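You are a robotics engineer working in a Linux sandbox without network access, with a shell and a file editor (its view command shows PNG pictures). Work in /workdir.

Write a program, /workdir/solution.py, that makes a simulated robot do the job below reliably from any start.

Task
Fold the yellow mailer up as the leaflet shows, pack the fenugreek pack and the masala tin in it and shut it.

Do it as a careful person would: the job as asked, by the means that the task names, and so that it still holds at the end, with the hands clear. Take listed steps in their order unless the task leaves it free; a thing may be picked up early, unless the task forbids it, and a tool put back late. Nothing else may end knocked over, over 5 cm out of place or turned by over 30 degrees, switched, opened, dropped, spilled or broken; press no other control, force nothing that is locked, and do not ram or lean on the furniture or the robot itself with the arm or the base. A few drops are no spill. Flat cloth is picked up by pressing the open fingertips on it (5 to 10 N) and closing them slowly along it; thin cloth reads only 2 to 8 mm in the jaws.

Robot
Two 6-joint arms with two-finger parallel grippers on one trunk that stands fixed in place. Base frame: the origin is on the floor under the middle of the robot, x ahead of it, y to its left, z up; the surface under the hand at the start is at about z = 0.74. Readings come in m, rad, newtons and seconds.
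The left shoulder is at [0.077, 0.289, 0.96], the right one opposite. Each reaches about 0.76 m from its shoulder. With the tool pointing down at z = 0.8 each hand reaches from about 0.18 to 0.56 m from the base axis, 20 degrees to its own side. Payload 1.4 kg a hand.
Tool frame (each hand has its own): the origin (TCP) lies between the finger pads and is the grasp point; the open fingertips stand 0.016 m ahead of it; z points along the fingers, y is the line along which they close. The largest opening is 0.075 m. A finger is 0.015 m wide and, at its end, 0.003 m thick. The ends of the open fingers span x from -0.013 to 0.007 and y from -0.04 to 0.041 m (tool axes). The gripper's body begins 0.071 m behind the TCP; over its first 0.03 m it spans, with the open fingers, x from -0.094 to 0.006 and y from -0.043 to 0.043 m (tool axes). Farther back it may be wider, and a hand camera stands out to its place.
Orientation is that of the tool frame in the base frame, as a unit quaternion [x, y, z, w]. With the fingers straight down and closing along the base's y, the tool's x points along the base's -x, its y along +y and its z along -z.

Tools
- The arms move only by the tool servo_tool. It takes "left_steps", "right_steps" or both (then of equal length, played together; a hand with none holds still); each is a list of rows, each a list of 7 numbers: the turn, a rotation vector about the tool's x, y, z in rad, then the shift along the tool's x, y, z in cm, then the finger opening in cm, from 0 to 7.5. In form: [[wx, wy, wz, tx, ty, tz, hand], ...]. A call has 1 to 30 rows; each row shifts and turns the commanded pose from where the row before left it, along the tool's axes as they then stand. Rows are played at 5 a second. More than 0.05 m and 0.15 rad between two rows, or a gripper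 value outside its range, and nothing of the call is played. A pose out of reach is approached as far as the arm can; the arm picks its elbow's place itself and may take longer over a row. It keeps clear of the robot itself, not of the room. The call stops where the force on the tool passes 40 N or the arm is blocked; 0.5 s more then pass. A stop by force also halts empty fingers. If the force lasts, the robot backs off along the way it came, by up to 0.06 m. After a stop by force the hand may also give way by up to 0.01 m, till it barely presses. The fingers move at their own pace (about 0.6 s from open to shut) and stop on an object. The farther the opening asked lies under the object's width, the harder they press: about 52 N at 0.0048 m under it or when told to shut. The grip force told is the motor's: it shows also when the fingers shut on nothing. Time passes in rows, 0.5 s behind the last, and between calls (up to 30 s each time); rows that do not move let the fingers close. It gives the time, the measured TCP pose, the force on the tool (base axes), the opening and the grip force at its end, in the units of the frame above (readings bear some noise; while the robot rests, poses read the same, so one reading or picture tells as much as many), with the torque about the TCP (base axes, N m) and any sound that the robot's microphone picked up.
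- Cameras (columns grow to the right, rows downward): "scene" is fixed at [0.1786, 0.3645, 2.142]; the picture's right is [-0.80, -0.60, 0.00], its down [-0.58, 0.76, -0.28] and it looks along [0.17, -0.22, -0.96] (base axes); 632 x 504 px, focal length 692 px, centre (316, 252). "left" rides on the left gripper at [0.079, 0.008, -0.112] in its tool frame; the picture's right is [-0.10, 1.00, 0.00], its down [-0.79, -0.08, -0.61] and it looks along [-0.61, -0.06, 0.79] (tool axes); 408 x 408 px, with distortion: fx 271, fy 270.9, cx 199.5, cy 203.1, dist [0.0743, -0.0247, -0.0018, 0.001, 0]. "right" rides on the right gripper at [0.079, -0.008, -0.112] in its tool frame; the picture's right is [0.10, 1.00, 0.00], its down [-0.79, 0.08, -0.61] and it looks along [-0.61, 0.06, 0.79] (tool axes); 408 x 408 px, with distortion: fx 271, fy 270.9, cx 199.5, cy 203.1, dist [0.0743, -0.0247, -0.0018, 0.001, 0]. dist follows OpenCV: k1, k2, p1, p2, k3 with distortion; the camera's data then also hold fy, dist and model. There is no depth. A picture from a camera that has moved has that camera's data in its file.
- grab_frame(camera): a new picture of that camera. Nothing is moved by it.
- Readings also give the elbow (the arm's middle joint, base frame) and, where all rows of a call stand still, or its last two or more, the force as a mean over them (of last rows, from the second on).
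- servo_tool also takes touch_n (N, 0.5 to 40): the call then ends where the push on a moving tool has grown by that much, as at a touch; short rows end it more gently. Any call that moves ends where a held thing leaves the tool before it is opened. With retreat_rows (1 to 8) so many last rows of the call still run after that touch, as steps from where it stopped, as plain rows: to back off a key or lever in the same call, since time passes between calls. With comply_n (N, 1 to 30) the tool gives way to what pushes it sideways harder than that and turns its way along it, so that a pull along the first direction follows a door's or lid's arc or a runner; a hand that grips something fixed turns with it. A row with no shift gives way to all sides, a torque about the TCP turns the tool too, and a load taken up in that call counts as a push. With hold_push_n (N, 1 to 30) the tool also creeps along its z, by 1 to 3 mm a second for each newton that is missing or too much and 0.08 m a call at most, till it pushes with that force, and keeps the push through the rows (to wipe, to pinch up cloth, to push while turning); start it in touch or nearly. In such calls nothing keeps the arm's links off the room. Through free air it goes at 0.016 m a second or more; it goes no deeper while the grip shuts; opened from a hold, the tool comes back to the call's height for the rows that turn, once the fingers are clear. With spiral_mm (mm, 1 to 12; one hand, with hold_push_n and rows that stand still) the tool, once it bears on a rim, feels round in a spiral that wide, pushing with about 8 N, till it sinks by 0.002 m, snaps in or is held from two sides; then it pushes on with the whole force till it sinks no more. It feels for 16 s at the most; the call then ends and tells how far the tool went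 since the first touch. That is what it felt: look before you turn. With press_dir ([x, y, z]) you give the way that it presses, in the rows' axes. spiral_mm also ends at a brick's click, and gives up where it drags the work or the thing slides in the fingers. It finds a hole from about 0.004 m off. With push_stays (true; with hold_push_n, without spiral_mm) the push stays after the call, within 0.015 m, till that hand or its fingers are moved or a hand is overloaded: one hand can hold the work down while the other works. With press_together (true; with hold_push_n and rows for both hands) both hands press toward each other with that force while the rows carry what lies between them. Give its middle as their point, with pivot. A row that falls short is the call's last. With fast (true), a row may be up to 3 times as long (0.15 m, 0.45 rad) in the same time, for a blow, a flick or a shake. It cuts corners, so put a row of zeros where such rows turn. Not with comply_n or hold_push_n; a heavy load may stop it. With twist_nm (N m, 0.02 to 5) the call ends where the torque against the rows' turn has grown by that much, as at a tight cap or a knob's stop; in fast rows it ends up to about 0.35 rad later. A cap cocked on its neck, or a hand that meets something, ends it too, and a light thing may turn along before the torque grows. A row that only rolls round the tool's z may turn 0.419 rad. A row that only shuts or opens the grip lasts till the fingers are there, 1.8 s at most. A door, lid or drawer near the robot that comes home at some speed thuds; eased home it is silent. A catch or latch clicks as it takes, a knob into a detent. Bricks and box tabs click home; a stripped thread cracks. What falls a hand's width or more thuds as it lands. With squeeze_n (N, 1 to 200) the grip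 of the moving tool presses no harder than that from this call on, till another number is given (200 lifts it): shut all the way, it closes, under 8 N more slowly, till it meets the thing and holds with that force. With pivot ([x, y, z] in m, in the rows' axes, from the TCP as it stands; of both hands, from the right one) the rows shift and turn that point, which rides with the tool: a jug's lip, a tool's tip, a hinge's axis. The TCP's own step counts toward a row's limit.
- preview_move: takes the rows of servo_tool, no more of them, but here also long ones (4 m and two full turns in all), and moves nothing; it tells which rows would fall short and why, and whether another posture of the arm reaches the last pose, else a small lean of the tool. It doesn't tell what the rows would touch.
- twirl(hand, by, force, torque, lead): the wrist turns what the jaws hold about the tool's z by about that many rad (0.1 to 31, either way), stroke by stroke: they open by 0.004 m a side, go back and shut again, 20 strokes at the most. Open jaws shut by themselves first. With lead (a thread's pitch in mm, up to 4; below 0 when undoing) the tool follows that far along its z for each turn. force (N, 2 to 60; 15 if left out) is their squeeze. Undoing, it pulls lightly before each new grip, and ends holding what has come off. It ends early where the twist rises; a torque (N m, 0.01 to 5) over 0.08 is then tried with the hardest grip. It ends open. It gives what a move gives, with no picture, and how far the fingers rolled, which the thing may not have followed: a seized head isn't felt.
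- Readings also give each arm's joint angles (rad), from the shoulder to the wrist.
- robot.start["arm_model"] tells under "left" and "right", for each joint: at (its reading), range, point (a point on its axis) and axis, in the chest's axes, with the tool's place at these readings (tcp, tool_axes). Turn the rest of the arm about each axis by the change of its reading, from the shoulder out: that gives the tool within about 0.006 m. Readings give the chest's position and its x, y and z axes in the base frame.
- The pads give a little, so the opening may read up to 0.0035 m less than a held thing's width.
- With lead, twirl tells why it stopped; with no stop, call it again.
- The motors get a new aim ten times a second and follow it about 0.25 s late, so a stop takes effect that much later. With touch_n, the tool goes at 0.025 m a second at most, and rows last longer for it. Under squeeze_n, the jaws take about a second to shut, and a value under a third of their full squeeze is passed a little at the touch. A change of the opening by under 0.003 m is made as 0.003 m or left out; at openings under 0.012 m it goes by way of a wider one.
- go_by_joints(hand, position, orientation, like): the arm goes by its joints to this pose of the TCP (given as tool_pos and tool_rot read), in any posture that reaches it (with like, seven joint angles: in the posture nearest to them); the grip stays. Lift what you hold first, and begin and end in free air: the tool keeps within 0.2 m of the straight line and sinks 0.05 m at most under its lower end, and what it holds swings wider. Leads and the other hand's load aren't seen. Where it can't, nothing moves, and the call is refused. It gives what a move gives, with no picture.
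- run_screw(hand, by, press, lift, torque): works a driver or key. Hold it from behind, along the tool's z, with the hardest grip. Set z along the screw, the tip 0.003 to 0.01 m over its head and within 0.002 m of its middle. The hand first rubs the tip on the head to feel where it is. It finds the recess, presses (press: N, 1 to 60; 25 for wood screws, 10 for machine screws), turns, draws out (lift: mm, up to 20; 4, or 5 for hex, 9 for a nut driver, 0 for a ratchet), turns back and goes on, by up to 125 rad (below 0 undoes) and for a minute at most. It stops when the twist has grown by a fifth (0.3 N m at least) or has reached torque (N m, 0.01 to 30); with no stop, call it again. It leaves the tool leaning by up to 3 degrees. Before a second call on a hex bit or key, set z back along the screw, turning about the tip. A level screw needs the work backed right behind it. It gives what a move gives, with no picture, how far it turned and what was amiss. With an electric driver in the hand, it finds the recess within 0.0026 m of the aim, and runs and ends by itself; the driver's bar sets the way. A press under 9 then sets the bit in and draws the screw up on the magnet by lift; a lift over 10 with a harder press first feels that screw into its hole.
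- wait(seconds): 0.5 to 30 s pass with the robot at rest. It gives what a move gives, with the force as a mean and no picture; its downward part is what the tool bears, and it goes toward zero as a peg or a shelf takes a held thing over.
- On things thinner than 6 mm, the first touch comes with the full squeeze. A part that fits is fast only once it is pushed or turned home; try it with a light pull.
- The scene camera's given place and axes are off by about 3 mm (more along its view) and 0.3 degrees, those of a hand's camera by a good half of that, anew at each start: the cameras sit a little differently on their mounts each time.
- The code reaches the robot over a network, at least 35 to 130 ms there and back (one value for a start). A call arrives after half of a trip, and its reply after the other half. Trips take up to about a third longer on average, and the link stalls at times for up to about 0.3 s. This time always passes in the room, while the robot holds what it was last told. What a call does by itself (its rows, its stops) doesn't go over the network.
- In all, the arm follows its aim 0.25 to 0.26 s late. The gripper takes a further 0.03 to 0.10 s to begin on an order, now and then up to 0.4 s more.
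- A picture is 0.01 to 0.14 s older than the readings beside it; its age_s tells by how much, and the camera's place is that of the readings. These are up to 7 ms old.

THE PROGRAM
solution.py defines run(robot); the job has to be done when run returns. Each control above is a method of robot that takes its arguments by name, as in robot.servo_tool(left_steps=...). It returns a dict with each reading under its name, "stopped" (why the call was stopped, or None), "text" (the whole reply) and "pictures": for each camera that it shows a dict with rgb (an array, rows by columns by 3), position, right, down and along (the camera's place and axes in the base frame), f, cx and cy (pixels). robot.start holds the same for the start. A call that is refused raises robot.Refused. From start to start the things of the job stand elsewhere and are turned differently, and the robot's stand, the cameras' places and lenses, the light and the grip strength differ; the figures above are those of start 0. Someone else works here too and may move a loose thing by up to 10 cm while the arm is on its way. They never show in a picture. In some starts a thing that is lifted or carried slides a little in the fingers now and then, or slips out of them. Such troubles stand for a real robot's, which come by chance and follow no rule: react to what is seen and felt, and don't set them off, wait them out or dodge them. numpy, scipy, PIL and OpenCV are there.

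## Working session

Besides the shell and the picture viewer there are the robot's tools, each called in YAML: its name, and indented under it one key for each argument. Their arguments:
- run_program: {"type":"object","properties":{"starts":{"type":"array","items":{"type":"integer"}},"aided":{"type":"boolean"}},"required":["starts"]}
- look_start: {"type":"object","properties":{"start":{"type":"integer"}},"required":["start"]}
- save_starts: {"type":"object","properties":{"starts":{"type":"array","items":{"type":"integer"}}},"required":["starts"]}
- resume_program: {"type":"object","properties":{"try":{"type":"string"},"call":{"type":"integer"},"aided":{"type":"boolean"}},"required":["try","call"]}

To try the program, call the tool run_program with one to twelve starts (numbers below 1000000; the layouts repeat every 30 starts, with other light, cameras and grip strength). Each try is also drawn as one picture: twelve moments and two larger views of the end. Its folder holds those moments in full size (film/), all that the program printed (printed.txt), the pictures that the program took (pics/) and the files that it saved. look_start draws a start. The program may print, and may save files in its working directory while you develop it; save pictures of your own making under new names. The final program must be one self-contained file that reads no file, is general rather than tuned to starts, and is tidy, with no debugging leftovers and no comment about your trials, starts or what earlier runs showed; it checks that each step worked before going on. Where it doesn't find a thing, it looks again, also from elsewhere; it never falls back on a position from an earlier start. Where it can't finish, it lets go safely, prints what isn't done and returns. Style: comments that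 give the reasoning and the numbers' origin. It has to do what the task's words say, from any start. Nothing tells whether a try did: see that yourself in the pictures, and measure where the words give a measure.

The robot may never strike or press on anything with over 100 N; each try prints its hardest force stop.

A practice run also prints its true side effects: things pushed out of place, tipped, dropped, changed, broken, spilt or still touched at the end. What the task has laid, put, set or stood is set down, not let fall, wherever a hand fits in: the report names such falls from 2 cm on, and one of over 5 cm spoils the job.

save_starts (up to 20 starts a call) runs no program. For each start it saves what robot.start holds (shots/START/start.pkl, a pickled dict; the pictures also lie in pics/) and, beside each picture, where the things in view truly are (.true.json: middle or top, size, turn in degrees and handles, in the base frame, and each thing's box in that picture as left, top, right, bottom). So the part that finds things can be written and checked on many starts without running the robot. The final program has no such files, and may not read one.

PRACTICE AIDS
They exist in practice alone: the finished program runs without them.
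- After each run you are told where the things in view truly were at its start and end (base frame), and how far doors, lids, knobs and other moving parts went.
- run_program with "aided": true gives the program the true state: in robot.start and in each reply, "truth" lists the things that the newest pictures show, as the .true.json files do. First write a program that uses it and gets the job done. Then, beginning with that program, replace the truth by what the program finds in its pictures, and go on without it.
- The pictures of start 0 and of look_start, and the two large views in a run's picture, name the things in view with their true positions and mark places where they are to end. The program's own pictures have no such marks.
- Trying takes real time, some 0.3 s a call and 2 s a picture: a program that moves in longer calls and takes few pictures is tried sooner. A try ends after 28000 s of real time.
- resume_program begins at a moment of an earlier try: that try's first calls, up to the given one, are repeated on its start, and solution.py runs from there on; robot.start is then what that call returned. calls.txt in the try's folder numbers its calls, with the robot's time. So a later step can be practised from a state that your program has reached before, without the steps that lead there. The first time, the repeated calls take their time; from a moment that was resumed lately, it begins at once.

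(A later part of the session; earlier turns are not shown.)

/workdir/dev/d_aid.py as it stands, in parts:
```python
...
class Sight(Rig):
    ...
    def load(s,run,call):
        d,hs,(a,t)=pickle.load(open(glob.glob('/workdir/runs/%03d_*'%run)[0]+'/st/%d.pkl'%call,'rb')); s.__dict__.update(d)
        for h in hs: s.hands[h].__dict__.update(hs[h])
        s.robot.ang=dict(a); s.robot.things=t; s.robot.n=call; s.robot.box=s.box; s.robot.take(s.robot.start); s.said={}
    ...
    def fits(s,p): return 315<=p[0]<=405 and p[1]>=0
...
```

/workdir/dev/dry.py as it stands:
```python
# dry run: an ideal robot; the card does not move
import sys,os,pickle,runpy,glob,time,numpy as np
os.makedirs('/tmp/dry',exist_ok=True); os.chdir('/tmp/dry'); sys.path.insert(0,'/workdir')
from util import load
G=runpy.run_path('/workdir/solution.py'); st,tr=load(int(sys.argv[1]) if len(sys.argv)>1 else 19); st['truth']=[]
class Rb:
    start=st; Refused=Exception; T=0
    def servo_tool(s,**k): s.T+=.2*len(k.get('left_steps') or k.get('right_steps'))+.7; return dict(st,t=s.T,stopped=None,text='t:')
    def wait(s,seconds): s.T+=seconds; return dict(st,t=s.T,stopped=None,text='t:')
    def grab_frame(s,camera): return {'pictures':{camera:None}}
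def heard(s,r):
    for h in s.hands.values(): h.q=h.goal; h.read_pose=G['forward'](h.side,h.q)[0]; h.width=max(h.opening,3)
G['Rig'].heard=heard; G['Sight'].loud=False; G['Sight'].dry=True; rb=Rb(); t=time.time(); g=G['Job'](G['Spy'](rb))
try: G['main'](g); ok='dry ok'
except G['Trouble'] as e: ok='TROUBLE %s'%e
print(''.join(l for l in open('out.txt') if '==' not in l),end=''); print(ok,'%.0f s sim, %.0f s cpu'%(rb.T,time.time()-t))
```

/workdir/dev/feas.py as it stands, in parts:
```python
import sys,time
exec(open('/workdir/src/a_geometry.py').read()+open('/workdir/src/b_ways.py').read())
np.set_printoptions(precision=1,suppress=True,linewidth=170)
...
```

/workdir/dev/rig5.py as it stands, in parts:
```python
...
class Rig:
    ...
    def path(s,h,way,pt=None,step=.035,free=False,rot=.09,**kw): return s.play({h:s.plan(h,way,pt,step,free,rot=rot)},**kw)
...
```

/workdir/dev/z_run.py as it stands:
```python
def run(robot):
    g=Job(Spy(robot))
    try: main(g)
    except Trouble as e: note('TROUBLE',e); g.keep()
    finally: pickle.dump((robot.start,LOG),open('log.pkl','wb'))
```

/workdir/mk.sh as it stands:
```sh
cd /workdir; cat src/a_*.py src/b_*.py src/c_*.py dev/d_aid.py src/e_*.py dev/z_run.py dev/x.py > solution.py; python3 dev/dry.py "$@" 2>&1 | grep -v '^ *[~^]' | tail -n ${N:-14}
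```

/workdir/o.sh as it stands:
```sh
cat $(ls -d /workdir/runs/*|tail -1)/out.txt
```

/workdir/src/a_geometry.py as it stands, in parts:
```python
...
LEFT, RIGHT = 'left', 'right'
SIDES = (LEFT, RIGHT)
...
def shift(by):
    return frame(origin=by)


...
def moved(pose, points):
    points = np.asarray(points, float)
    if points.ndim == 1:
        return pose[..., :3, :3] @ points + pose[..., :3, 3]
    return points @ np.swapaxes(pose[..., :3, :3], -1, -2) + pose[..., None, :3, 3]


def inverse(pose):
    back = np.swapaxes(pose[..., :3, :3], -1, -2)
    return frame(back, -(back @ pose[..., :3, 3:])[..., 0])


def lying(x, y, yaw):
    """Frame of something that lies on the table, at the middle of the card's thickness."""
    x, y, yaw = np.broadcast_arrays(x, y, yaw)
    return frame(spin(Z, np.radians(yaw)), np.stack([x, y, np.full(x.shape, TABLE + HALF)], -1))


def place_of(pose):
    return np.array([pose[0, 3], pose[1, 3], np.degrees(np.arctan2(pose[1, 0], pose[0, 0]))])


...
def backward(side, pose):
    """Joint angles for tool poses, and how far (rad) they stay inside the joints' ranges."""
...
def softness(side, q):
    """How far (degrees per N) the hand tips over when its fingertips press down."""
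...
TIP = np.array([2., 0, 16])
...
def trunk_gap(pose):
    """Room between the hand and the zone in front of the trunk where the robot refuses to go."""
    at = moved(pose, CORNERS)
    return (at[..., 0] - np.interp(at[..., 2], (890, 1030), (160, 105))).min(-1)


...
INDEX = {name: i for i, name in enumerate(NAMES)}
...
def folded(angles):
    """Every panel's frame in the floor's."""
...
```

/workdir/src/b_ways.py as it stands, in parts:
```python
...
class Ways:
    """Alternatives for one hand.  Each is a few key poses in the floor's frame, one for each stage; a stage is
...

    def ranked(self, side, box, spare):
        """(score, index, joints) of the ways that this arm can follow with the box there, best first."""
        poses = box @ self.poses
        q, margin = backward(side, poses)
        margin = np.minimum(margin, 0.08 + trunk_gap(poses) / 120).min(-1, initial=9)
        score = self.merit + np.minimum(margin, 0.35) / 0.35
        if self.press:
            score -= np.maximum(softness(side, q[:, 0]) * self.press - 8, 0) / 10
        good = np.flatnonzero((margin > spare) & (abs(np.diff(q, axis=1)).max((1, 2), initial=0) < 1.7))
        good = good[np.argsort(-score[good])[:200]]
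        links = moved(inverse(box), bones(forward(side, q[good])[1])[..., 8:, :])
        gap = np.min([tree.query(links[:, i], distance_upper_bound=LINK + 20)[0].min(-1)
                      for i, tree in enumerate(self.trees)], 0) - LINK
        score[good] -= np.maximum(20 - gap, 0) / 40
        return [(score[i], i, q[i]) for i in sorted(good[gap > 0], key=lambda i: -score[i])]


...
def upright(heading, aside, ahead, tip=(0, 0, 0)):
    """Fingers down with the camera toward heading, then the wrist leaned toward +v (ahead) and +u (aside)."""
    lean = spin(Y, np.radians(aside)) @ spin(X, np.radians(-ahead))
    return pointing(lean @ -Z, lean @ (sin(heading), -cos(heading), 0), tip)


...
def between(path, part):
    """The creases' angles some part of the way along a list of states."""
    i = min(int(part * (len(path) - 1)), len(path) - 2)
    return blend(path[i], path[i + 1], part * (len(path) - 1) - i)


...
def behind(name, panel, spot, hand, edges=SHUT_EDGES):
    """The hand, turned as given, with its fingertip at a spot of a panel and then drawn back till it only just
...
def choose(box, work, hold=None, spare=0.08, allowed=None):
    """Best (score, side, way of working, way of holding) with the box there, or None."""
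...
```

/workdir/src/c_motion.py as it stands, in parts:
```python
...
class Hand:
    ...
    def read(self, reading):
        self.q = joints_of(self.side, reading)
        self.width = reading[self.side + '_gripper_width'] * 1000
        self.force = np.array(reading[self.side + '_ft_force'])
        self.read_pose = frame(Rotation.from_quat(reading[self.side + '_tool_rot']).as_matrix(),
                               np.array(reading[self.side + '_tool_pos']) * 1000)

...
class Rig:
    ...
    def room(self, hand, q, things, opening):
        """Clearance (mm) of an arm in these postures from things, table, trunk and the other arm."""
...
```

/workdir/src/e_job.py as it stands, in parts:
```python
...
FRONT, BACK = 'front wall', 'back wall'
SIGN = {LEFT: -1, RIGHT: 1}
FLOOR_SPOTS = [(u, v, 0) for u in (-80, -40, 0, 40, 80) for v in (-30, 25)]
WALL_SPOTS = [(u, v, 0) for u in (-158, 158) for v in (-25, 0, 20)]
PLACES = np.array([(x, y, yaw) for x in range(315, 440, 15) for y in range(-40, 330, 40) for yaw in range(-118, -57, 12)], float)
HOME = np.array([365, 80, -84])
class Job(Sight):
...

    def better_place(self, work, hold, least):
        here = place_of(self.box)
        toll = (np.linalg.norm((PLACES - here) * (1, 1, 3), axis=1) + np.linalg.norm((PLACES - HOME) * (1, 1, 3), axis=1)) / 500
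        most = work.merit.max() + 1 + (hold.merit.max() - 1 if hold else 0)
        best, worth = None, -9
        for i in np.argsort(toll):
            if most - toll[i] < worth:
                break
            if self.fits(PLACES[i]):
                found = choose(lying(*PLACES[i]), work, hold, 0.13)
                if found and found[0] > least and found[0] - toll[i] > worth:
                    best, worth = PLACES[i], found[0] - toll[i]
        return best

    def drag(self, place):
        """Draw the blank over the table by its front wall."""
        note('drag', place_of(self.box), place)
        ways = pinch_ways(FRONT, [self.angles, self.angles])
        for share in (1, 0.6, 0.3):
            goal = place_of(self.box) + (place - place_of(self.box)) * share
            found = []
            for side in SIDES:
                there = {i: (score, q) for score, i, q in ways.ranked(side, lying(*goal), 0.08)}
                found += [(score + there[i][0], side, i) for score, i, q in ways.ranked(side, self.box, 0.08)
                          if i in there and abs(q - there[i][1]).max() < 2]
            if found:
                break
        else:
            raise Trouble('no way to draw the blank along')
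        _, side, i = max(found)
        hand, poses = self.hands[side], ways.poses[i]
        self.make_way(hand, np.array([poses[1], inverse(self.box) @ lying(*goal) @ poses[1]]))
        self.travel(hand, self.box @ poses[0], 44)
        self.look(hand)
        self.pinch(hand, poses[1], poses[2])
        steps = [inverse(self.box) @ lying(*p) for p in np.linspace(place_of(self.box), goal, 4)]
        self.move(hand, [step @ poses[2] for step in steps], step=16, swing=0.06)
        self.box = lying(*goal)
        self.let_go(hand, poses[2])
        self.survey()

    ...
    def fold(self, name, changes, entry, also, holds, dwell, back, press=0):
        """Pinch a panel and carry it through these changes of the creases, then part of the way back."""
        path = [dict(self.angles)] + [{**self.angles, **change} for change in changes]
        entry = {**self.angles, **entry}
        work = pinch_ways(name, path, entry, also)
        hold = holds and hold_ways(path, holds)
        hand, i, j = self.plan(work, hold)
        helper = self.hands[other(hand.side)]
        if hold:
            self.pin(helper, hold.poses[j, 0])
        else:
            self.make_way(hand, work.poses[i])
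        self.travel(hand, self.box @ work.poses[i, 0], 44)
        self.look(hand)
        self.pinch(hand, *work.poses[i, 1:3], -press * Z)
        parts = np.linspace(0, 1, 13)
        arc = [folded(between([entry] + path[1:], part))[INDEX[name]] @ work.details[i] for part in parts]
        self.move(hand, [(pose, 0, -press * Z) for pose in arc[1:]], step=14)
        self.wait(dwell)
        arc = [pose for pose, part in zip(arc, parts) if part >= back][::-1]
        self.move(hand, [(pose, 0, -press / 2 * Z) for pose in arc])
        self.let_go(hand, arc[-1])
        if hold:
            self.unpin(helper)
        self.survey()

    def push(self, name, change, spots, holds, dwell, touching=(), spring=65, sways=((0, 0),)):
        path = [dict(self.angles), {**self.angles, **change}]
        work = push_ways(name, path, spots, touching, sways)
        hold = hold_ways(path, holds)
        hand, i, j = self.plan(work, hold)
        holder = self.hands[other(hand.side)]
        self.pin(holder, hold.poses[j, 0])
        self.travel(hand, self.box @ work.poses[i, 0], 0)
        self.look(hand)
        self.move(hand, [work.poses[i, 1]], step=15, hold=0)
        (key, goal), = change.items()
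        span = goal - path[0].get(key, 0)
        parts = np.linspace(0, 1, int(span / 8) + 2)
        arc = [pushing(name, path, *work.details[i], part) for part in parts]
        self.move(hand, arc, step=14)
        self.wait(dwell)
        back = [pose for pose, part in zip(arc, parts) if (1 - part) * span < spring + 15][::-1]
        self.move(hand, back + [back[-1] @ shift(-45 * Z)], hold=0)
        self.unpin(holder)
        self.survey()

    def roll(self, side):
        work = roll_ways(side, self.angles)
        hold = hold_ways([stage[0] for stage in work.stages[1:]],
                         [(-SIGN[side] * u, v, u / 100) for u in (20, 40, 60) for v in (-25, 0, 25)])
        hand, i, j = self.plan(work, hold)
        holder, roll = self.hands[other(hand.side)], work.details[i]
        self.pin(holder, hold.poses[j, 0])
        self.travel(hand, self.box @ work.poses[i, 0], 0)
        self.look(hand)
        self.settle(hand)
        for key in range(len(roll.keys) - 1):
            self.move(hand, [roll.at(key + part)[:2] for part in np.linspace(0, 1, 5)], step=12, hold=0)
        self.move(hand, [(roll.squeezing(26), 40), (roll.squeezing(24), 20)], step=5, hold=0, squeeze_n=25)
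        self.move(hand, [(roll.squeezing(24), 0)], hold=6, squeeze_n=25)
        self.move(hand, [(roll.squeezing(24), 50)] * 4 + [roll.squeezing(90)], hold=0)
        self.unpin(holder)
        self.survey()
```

resume_program:
  try: "052_start19"
  call: 185
  aided: true

```text
start 19: the program ran to its end; ended at 526 s after 29 calls; force stops 1, the hardest at 40 N; side effects: spice mailer is still touched; spice mailer left dust is still touched; picture: runs/057_start19/film.png
truly, at the start (base frame, m): yellow mailer middle [0.354, 0.083, 0.741], turned -92.0 degrees; fenugreek pack middle [0.507, -0.314, 0.758], turned -88.0 degrees; yellow mailer inside top [0.358, 0.083, 0.743], turned -92.0 degrees; masala tin middle [0.413, -0.318, 0.758], turned -88.0 degrees; yellow mailer front wall middle [0.261, 0.086, 0.741], turned to 0.0 degrees (shut 90.0, open 0.0); yellow mailer right front ear middle [0.258, -0.042, 0.741], turned to -0.0 degrees (shut 90.0, open 0.0); yellow mailer right outer wall middle [0.35, -0.052, 0.741], turned to 0.0 degrees (shut 90.0, open 0.0); yellow mailer left front ear middle [0.266, 0.213, 0.741], turned to -0.0 degrees (shut 90.0, open 0.0); yellow mailer right inner wall middle [0.348, -0.121, 0.741], turned to 0.0 degrees (shut 90.0, open 0.0); yellow mailer right wall top middle [0.349, -0.087, 0.741], turned to 0.0 degrees (shut 90.0, open 0.0); yellow mailer left outer wall middle [0.358, 0.218, 0.741], turned to 0.0 degrees (shut 90.0, open 0.0); yellow mailer back wall middle [0.447, 0.08, 0.741], turned to -0.0 degrees (shut 90.0, open 0.0); bamboo board middle [0.46, -0.316, 0.744], turned -88.0 degrees; yellow mailer right back ear middle [0.442, -0.047, 0.741], turned to 0.0 degrees (shut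 90.0, open 0.0); yellow mailer left wall top middle [0.359, 0.253, 0.741], turned to 0.0 degrees (shut 90.0, open 0.0); yellow mailer left back ear middle [0.45, 0.208, 0.741], turned to 0.0 degrees (shut 90.0, open 0.0)
truly, at the end (base frame, m): yellow mailer middle [0.349, 0.034, 0.743], turned -65.0 degrees; fenugreek pack middle [0.507, -0.314, 0.758], turned -88.0 degrees; yellow mailer inside top [0.352, 0.036, 0.744], turned -65.0 degrees; masala tin middle [0.413, -0.318, 0.758], turned -88.0 degrees; yellow mailer left lid wing middle [0.434, 0.197, 0.831], turned to 34.2 degrees (shut 90.0, open 0.0); yellow mailer front wall middle [0.287, 0.004, 0.772], turned to 77.9 degrees (shut 90.0, open 0.0); yellow mailer left back ear middle [0.373, 0.186, 0.761], turned to 0.4 degrees (shut 90.0, open 0.0); yellow mailer right front ear middle [0.341, -0.111, 0.771], turned to -0.7 degrees (shut 90.0, open 0.0); yellow mailer right outer wall middle [0.407, -0.088, 0.743], turned to 0.6 degrees (shut 90.0, open 0.0); yellow mailer back wall middle [0.428, 0.071, 0.761], turned to 32.5 degrees (shut 90.0, open 0.0); yellow mailer lid middle [0.49, 0.101, 0.822], turned to 12.3 degrees (shut 90.0, open 0.0); yellow mailer right wall top middle [0.422, -0.12, 0.743], turned to 0.0 degrees (shut 90.0, open 0.0); yellow mailer right back ear middle [0.482, -0.044, 0.76], turned to 0.3 degrees (shut 90.0, open 0.0); yellow mailer left front ear middle [0.232, 0.119, 0.771], turned to -0.7 degrees (shut 90.0, open 0.0); yellow mailer tuck flap middle [0.545, 0.127, 0.885], turned to 0.1 degrees (shut 90.0, open 0.0); yellow mailer left outer wall middle [0.291, 0.156, 0.743], turned to 0.3 degrees (shut 90.0, open 0.0)
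truly, parts that move: yellow mailer front wall turns from 90 (shut) to 0 (open) degrees: 0 at the start, 0 to 78.4 on the way, 77.9 at the end; yellow mailer right front ear turns from 90 (shut) to 0 (open) degrees: -0 at the start, -0.8 to -0 on the way, -0.7 at the end; yellow mailer right outer wall turns from 90 (shut) to 0 (open) degrees: 0 at the start, 0 to 2.1 on the way, 0.6 at the end; yellow mailer left front ear turns from 90 (shut) to 0 (open) degrees: -0 at the start, -0.8 to -0 on the way, -0.7 at the end; yellow mailer right inner wall turns from 90 (shut) to 0 (open) degrees: 0 at the start, 0 to 27 on the way, 26.9 at the end; yellow mailer right wall top turns from 90 (shut) to 0 (open) degrees: 0 at the start, 0 to 0 on the way, 0 at the end; yellow mailer left outer wall turns from 90 (shut) to 0 (open) degrees: 0 at the start, 0 to 1.7 on the way, 0.3 at the end; yellow mailer back wall turns from 90 (shut) to 0 (open) degrees: -0 at the start, -0 to 54.9 on the way, 32.5 at the end
```

```bash
cd /workdir; sh o.sh | grep -v look
```

```text
drag [320. 118. -83.] [360.  40. -70.]
188 l 59 -71 39 F 0 -1 1 w44 FW=78 RIW=27 LIW=27 LLW=30
189 l 59 -70 38 F -1 -1 3 w3 
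190 l 157 -22 42 F -4 -3 1 w3 B(86 35 12)
191 l 61 -69 42 F 1 -1 -0 w40 B(4 4 -1)
192 l 61 -69 42 F 0 -0 0 w40 B(4 4 -1)
193 l 64 -79 82 F 0 0 -1 w40 B(4 4 -1)
194 == t=464 [365.  38. -71.] B(4 4 -1)
plan 1.17 left room 11 [40 -35 2 h0 l-0,5] [-123 180 13 h-99 l-34,15]
198 r 35 -38 3 F -1 1 1 w0 
199 r 35 -38 1 F -3 3 21 w0 
202 l -131 179 16 F -2 6 2 w43 
203 l -110 180 27 F 0 4 -2 w2 LLW=54
204 l -116 171 53 F 2 5 -4 w2 tilt1 BW=13 LLW=47 L=2
205 l -121 154 86 F 2 6 -3 w2 B(-1 -3 2) tilt7 LOW=2 ROW=2 BW=19 LLW=38 L=4
206 l -130 128 102 F 0 5 -2 w2 B(-4 -8 4) tilt8 BW=31 LLW=29
207 l -134 105 99 F -1 5 -4 w2 B(-5 -10 6) BW=54 LLW=21 L=0
208 l -134 99 98 F -8 7 7 w2 B(-5 -10 6) LLW=14 L=10
209 l -130 98 92 F -7 7 13 w2 B(-2 -11 5) BW=45 LLW=10 L=27
211 l -130 95 99 F -1 5 0 w2 B(-2 -12 5) BW=54 L=14
212 l -134 96 99 F -0 4 -4 w2 B(-3 -15 6) LLW=13 L=5
213 l -133 108 97 F -3 -2 -2 w2 B(-2 -14 6) tilt2 BW=45 LLW=23 L=1
214 !! ['stopped in row 1 (right hand): the force on the tool passed its limit at 40 N (the readings are from after the stop); the commanded pose is now the measured one']
214 l -130 101 99 F 0 -0 0 w40 B(-1 -16 6) tilt1 BW=33 LLW=34 L=12
TROUBLE the left arm was stopped: stopped in row 1 (right hand): the force on the tool passed its limit at 40 N (the readings are from after the stop); the commanded pose is now the measured one
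```

```bash
cd /workdir; cat > /tmp/t.py <<'E'
import sys; sys.path.insert(0,'/workdir/dev')
from feas import *
B='back wall'; F='front wall'; A={F:92,'left inner wall':27,'right inner wall':27,'right front ear':82}; n='right back ear'
rng=np.random.default_rng(0)
for b,wing in((93,0),(93,15)):
  P=[{**A,B:b+d,n:e,'right wing':wing} for d,e in((0,0),(3,35),(0,70),(-4,105),(-8,140))]; parts=np.linspace(0,1,9); states=[between(P,p) for p in parts]; pan=[folded(s)[INDEX[n]] for s in states]
  def ev(K):
    o=[]
    for k in K:
        ps=[behind(n,pn,(k[6],k[7]),upright(*(k[:3]+(k[3:6]-k[:3])*p))) for p,pn in zip(parts,pan)]
        al=max(-moved(inverse(pn)@x,TIP)[2] for pn,x in zip(pan[:3],ps)); c=shift(-8*pan[0][:3,2])@ps[0]
        o.append(([c@shift(-45*Z),c]+ps,max(al-8,0)/12,k))
    st=[(P[0],0,()),(P[0],0,(n,))]+[(s,0,(n,)) for s in states]
    w=Ways(o,st); return np.array(w.details),w.room/12-(np.minimum(w.room,12)/12-w.merit),w
  for h0 in(90,0,-90,180):
    lo=np.array([h0-45,0,-35,h0-130,-20,-40,138,78]); hi=np.array([h0+45,50,20,h0+130,40,10,148,100]); K=rng.uniform(lo,hi,(500,8))
    try:
      for it in range(4):
        D,m,w=ev(K); top=D[np.argsort(-m)[:10]]; K=np.vstack([top,np.clip(top[rng.integers(len(top),size=120)]+rng.normal(0,1,(120,8))*(hi-lo)*.08,lo,hi)])
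      i=m.argmax(); print(b,wing,h0,D[i].round(),'room %.0f m %.2f'%(w.room[i],m[i]),flush=True)
    except Trouble: print(b,wing,h0,'none')
E
time python3 /tmp/t.py | cut -c1-170
```

```text
93 0 90 [134.  50.  17.  55.  38. -11. 138. 100.] room 9 m 0.53
93 0 0 none
93 0 -90 [ -94.   50.   -8. -172.   19.  -23.  138.   89.] room 6 m 0.43
93 0 180 [179.  43. -12. 171. -10. -28. 147. 100.] room 8 m 0.70
93 15 90 none
93 15 0 none
93 15 -90 none
93 15 180 [168.  41.  -3. 191.  13. -32. 148. 100.] room 8 m 0.68
real	0m10.855s
user	0m9.848s
sys	0m0.478s
```

```bash
cd /workdir; python3 - <<'E'
s=open('src/e_job.py').read()
a=s.index('    def better_place'); b=s.index('    def drag')
s=s[:a]+'''    def better_place(self, work, hold, least):
        places = np.array([place for place in PLACES if self.fits(place)]).reshape(-1, 3)
        toll = sum(np.linalg.norm((places - to) * (1, 1, 3), axis=1) for to in (place_of(self.box), HOME)) / 500
        hope = [max(work.hope(side, lying(*place)) for side in SIDES) for place in places] - toll
        best, worth = None, -9
        for i in np.argsort(-hope)[:16]:
            found = choose(lying(*places[i]), work, hold, 0.13)
            if found and found[0] > least and found[0] - toll[i] > worth:
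                best, worth = places[i], found[0] - toll[i]
        return best

'''+s[b:]
s=s.replace("for x in range(315, 440, 15) for y in range(-40, 330, 40) for yaw in range(-118, -57, 12)","for x in range(320, 440, 20) for y in range(-40, 370, 40) for yaw in range(-120, -59, 10)")
s=s.replace("def push(self, name, change, spots,","def push(self, name, changes, spots,")
s=s.replace("""        path = [dict(self.angles), {**self.angles, **change}]
        work = push""","""        path = [dict(self.angles)] + [{**self.angles, **change} for change in changes]
        work = push""")
s=s.replace("""        (key, goal), = change.items()
        span = goal - path[0].get(key, 0)
""","""        span = max(goal - path[0].get(key, 0) for key, goal in changes[-1].items())
""")
s=s.replace("""    def roll(self, side):""","""    def ear(self, side, wall):
        s, name, up = SIGN[side], f'{side} {wall.split()[0]} ear', self.angles[wall]
        start = self.angles.get(name, 0)
        changes = [{name: start + (142 - start) * part, wall: up + give} for part, give in ((.25, 4), (.5, 1), (.75, -4), (1, -8))]
        if wall == FRONT:
            spots, sways = [((s * 143, -84), (s * 138, -84))], [(0, 0), (-25 * s, 0)]
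        else:
            spots, sways = [((s * 147, 98), (s * 143, 98))], [(-30 * s, -25), (-50 * s, -20)]
        self.push(name, changes, spots, FLOOR_SPOTS + [(-s * 125, v, 0.5) for v in (-20, 10)], 8, (), 60, sways)

    def roll(self, side):""")
s=s.replace("for v in (-30, 25)]","for v in (-30, 0, 25)]")
open('src/e_job.py','w').write(s)
s=open('src/b_ways.py').read()
a=s.index('    def ranked('); b=s.index('        good = good[np.argsort')
s=s[:a]+'''    def reach(self, side, box, spare, some=slice(None)):
        """Scores and joint angles of the ways with the box there, and which of them this arm can follow."""
        poses = box @ self.poses[some]
        q, margin = backward(side, poses)
        margin = np.minimum(margin, 0.08 + trunk_gap(poses) / 120).min(-1, initial=9)
        score = self.merit[some] + np.minimum(margin, 0.35) / 0.35
        if self.press:
            score -= np.maximum(softness(side, q[:, 0]) * self.press - 8, 0) / 10
        return score, q, np.flatnonzero((margin > spare) & (abs(np.diff(q, axis=1)).max((1, 2), initial=0) < 1.7))

    def hope(self, side, box):
        """A quick guess at the best score, from a sample of the ways."""
        score, _, good = self.reach(side, box, 0.13, np.argsort(-self.merit)[::len(self.merit) // 100 + 1])
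        return score[good].max(initial=-9)

    def ranked(self, side, box, spare):
        """(score, index, joints) of the ways that this arm can follow with its links clear of the card, best first."""
        score, q, good = self.reach(side, box, spare)
'''+s[b:]
s=s.replace("good[np.argsort(-score[good])[:200]]","good[np.argsort(-score[good])[:100]]")
open('src/b_ways.py','w').write(s)
E
cat > dev/x.py <<'E'
def expect(g,**k):
    if getattr(g,'dry',0): g.angles.update({a.replace('_',' '):v for a,v in k.items()}); g.robot.ang.update(g.angles)
def main(g):
    g.load(55,221); g.loud=False; g.fine=0
    g.push('flap',[{BACK:155}],[((u,275),(u,262)) for u in(-60,-30,0,30,60)],WALL_SPOTS,60,('lid',),55); expect(g,back_wall=88)
    g.push(FRONT,[{FRONT:165}],[((u,-114),) for u in(-70,-35,35,70)],[(u,v,(abs(u)-80)/80) for u in(-130,-85,85,130) for v in(15,35)],20,(),65,[(0,0),(0,20)]); expect(g,front_wall=92)
    for side in (RIGHT,LEFT):
        for w in(FRONT,BACK):
            g.ear(side,w); expect(g,**{f'{side} {w.split()[0]} ear':82})
    g.loud=True; g.fine=3
    g.roll(RIGHT)
E
N=24 sh mk.sh | grep -v ' F '
```

```text
drag [365.  -1. -69.] [360.   0. -60.]
plan -0.16 left room 10 [158 -25 2 h-95 l29,-10] [-60 232 130 h-80 l-42,20]
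plan 0.82 right room 18 [-130 15 1 h180 l-15,-10] [70 -90 48 h0 l15,5]
plan 1.29 right room 11 [-125 -20 2 h180 l-15,5] [143 -76 23 h180 l15,-10]
drag [360.   0. -60.] [360.  40. -70.]
plan 0.68 right room 6 [-80 -30 2 h180 l-15,5] [147 80 36 h180 l44,-10]
drag [360.  40. -70.] [380.  80. -90.]
plan 1.14 left room 10 [80 -30 2 h0 l-0,5] [-143 -80 23 h-30 l-15,-10]
plan 0.37 left room 5 [80 -30 2 h-90 l-0,-10] [-147 79 36 h-0 l-44,-10]
plan 0.09 right room 14 [-20 -25 1 h-87 l-15,-10] [221 -12 16 h-109 l42,-25]
dry ok 338 s sim, 36 s cpu
```

```bash
cd /workdir; ls; cat mk.sh; cat o.sh; cat dev/x.py; wc -l src/*.py dev/*.py
```

```text
dev
mk.sh
o.sh
pics
runs
shots
solution.py
src
start0
util.py
v
cd /workdir; cat src/a_*.py src/b_*.py src/c_*.py dev/d_aid.py src/e_*.py dev/z_run.py dev/x.py > solution.py; python3 dev/dry.py "$@" 2>&1 | grep -v '^ *[~^]' | tail -n ${N:-14}
cat $(ls -d /workdir/runs/*|tail -1)/out.txt
def expect(g,**k):
    if getattr(g,'dry',0): g.angles.update({a.replace('_',' '):v for a,v in k.items()}); g.robot.ang.update(g.angles)
def main(g):
    g.load(55,221); g.loud=False; g.fine=0
    g.push('flap',[{BACK:155}],[((u,275),(u,262)) for u in(-60,-30,0,30,60)],WALL_SPOTS,60,('lid',),55); expect(g,back_wall=88)
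    g.push(FRONT,[{FRONT:165}],[((u,-114),) for u in(-70,-35,35,70)],[(u,v,(abs(u)-80)/80) for u in(-130,-85,85,130) for v in(15,35)],20,(),65,[(0,0),(0,20)]); expect(g,front_wall=92)
    for side in (RIGHT,LEFT):
        for w in(FRONT,BACK):
            g.ear(side,w); expect(g,**{f'{side} {w.split()[0]} ear':82})
    g.loud=True; g.fine=3
    g.roll(RIGHT)
   277 src/a_geometry.py
   277 src/b_ways.py
   201 src/c_motion.py
   191 src/e_job.py
    39 dev/base0.py
    96 dev/card.py
    82 dev/d_aid.py
    16 dev/dry.py
    26 dev/e1.py
     9 dev/e2.py
    20 dev/e3.py
    39 dev/feas.py
    30 dev/fitc.py
    24 dev/fitc2.py
    13 dev/fitc3.py
    14 dev/fitk.py
   140 dev/geo.py
    36 dev/kin0.py
    14 dev/lay.py
    28 dev/prim.py
    67 dev/rig1.py
    93 dev/rig2.py
   110 dev/rig3.py
   159 dev/rig4.py
   170 dev/rig5.py
    23 dev/show.py
    14 dev/t.py
    59 dev/vis0.py
    11 dev/x.py
     5 dev/z_run.py
  2283 total
```

resume_program:
  try: "055_start19"
  call: 221
  aided: true

```text
start 19: the program ran to its end; ended at 928 s after 125 calls; force stops 0; side effects: spice mailer right inner is still touched; picture: runs/058_start19/film.png
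truly, at the start (base frame, m): yellow mailer middle [0.354, 0.083, 0.741], turned -92.0 degrees; fenugreek pack middle [0.507, -0.314, 0.758], turned -88.0 degrees; yellow mailer inside top [0.358, 0.083, 0.743], turned -92.0 degrees; masala tin middle [0.413, -0.318, 0.758], turned -88.0 degrees; yellow mailer front wall middle [0.261, 0.086, 0.741], turned to 0.0 degrees (shut 90.0, open 0.0); yellow mailer right front ear middle [0.258, -0.042, 0.741], turned to -0.0 degrees (shut 90.0, open 0.0); yellow mailer right outer wall middle [0.35, -0.052, 0.741], turned to 0.0 degrees (shut 90.0, open 0.0); yellow mailer left front ear middle [0.266, 0.213, 0.741], turned to -0.0 degrees (shut 90.0, open 0.0); yellow mailer right inner wall middle [0.348, -0.121, 0.741], turned to 0.0 degrees (shut 90.0, open 0.0); yellow mailer right wall top middle [0.349, -0.087, 0.741], turned to 0.0 degrees (shut 90.0, open 0.0); yellow mailer left outer wall middle [0.358, 0.218, 0.741], turned to 0.0 degrees (shut 90.0, open 0.0); yellow mailer back wall middle [0.447, 0.08, 0.741], turned to -0.0 degrees (shut 90.0, open 0.0); bamboo board middle [0.46, -0.316, 0.744], turned -88.0 degrees; yellow mailer right back ear middle [0.442, -0.047, 0.741], turned to 0.0 degrees (shut 90.0, open 0.0); yellow mailer left wall top middle [0.359, 0.253, 0.741], turned to 0.0 degrees (shut 90.0, open 0.0); yellow mailer left back ear middle [0.45, 0.208, 0.741], turned to 0.0 degrees (shut 90.0, open 0.0)
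truly, at the end (base frame, m): yellow mailer middle [0.398, 0.076, 0.741], turned -101.0 degrees; fenugreek pack middle [0.507, -0.314, 0.758], turned -88.0 degrees; yellow mailer inside top [0.402, 0.075, 0.743], turned -101.0 degrees; masala tin middle [0.413, -0.318, 0.758], turned -88.0 degrees; yellow mailer right inner wall middle [0.381, -0.016, 0.817], turned to 86.5 degrees (shut 90.0, open 0.0); yellow mailer front wall middle [0.333, 0.088, 0.772], turned to 80.2 degrees (shut 90.0, open 0.0); yellow mailer right wall top middle [0.376, -0.044, 0.805], turned to 4.2 degrees (shut 90.0, open 0.0); yellow mailer right outer wall middle [0.378, -0.035, 0.772], turned to 73.1 degrees (shut 90.0, open 0.0); yellow mailer right front ear middle [0.341, -0.017, 0.776], turned to 85.5 degrees (shut 90.0, open 0.0); yellow mailer right back ear middle [0.424, -0.033, 0.779], turned to 85.9 degrees (shut 90.0, open 0.0); yellow mailer left front ear middle [0.378, 0.186, 0.776], turned to 80.6 degrees (shut 90.0, open 0.0); yellow mailer right lid wing middle [0.468, -0.054, 0.861], turned to -0.5 degrees (shut 90.0, open 0.0); yellow mailer back wall middle [0.469, 0.063, 0.771], turned to 71.1 degrees (shut 90.0, open 0.0); yellow mailer left back ear middle [0.462, 0.168, 0.779], turned to 85.2 degrees (shut 90.0, open 0.0); yellow mailer left outer wall middle [0.423, 0.209, 0.742], turned to 0.1 degrees (shut 90.0, open 0.0); yellow mailer lid middle [0.488, 0.059, 0.86], turned to 9.6 degrees (shut 90.0, open 0.0)
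truly, parts that move: yellow mailer front wall turns from 90 (shut) to 0 (open) degrees: 0 at the start, 0 to 146.4 on the way, 80.2 at the end; yellow mailer right front ear turns from 90 (shut) to 0 (open) degrees: -0 at the start, -23.6 to 134.6 on the way, 85.5 at the end; yellow mailer right outer wall turns from 90 (shut) to 0 (open) degrees: 0 at the start, 0 to 94.3 on the way, 73.1 at the end; yellow mailer left front ear turns from 90 (shut) to 0 (open) degrees: -0 at the start, -23.6 to 136.5 on the way, 80.6 at the end; yellow mailer right inner wall turns from 90 (shut) to 0 (open) degrees: 0 at the start, 0 to 114.2 on the way, 86.5 at the end; yellow mailer right wall top turns from 90 (shut) to 0 (open) degrees: 0 at the start, -1.7 to 12.9 on the way, 4.2 at the end; yellow mailer left outer wall turns from 90 (shut) to 0 (open) degrees: 0 at the start, 0 to 0.5 on the way, 0.1 at the end; yellow mailer back wall turns from 90 (shut) to 0 (open) degrees: -0 at the start, -0 to 82.1 on the way, 71.1 at the end
```

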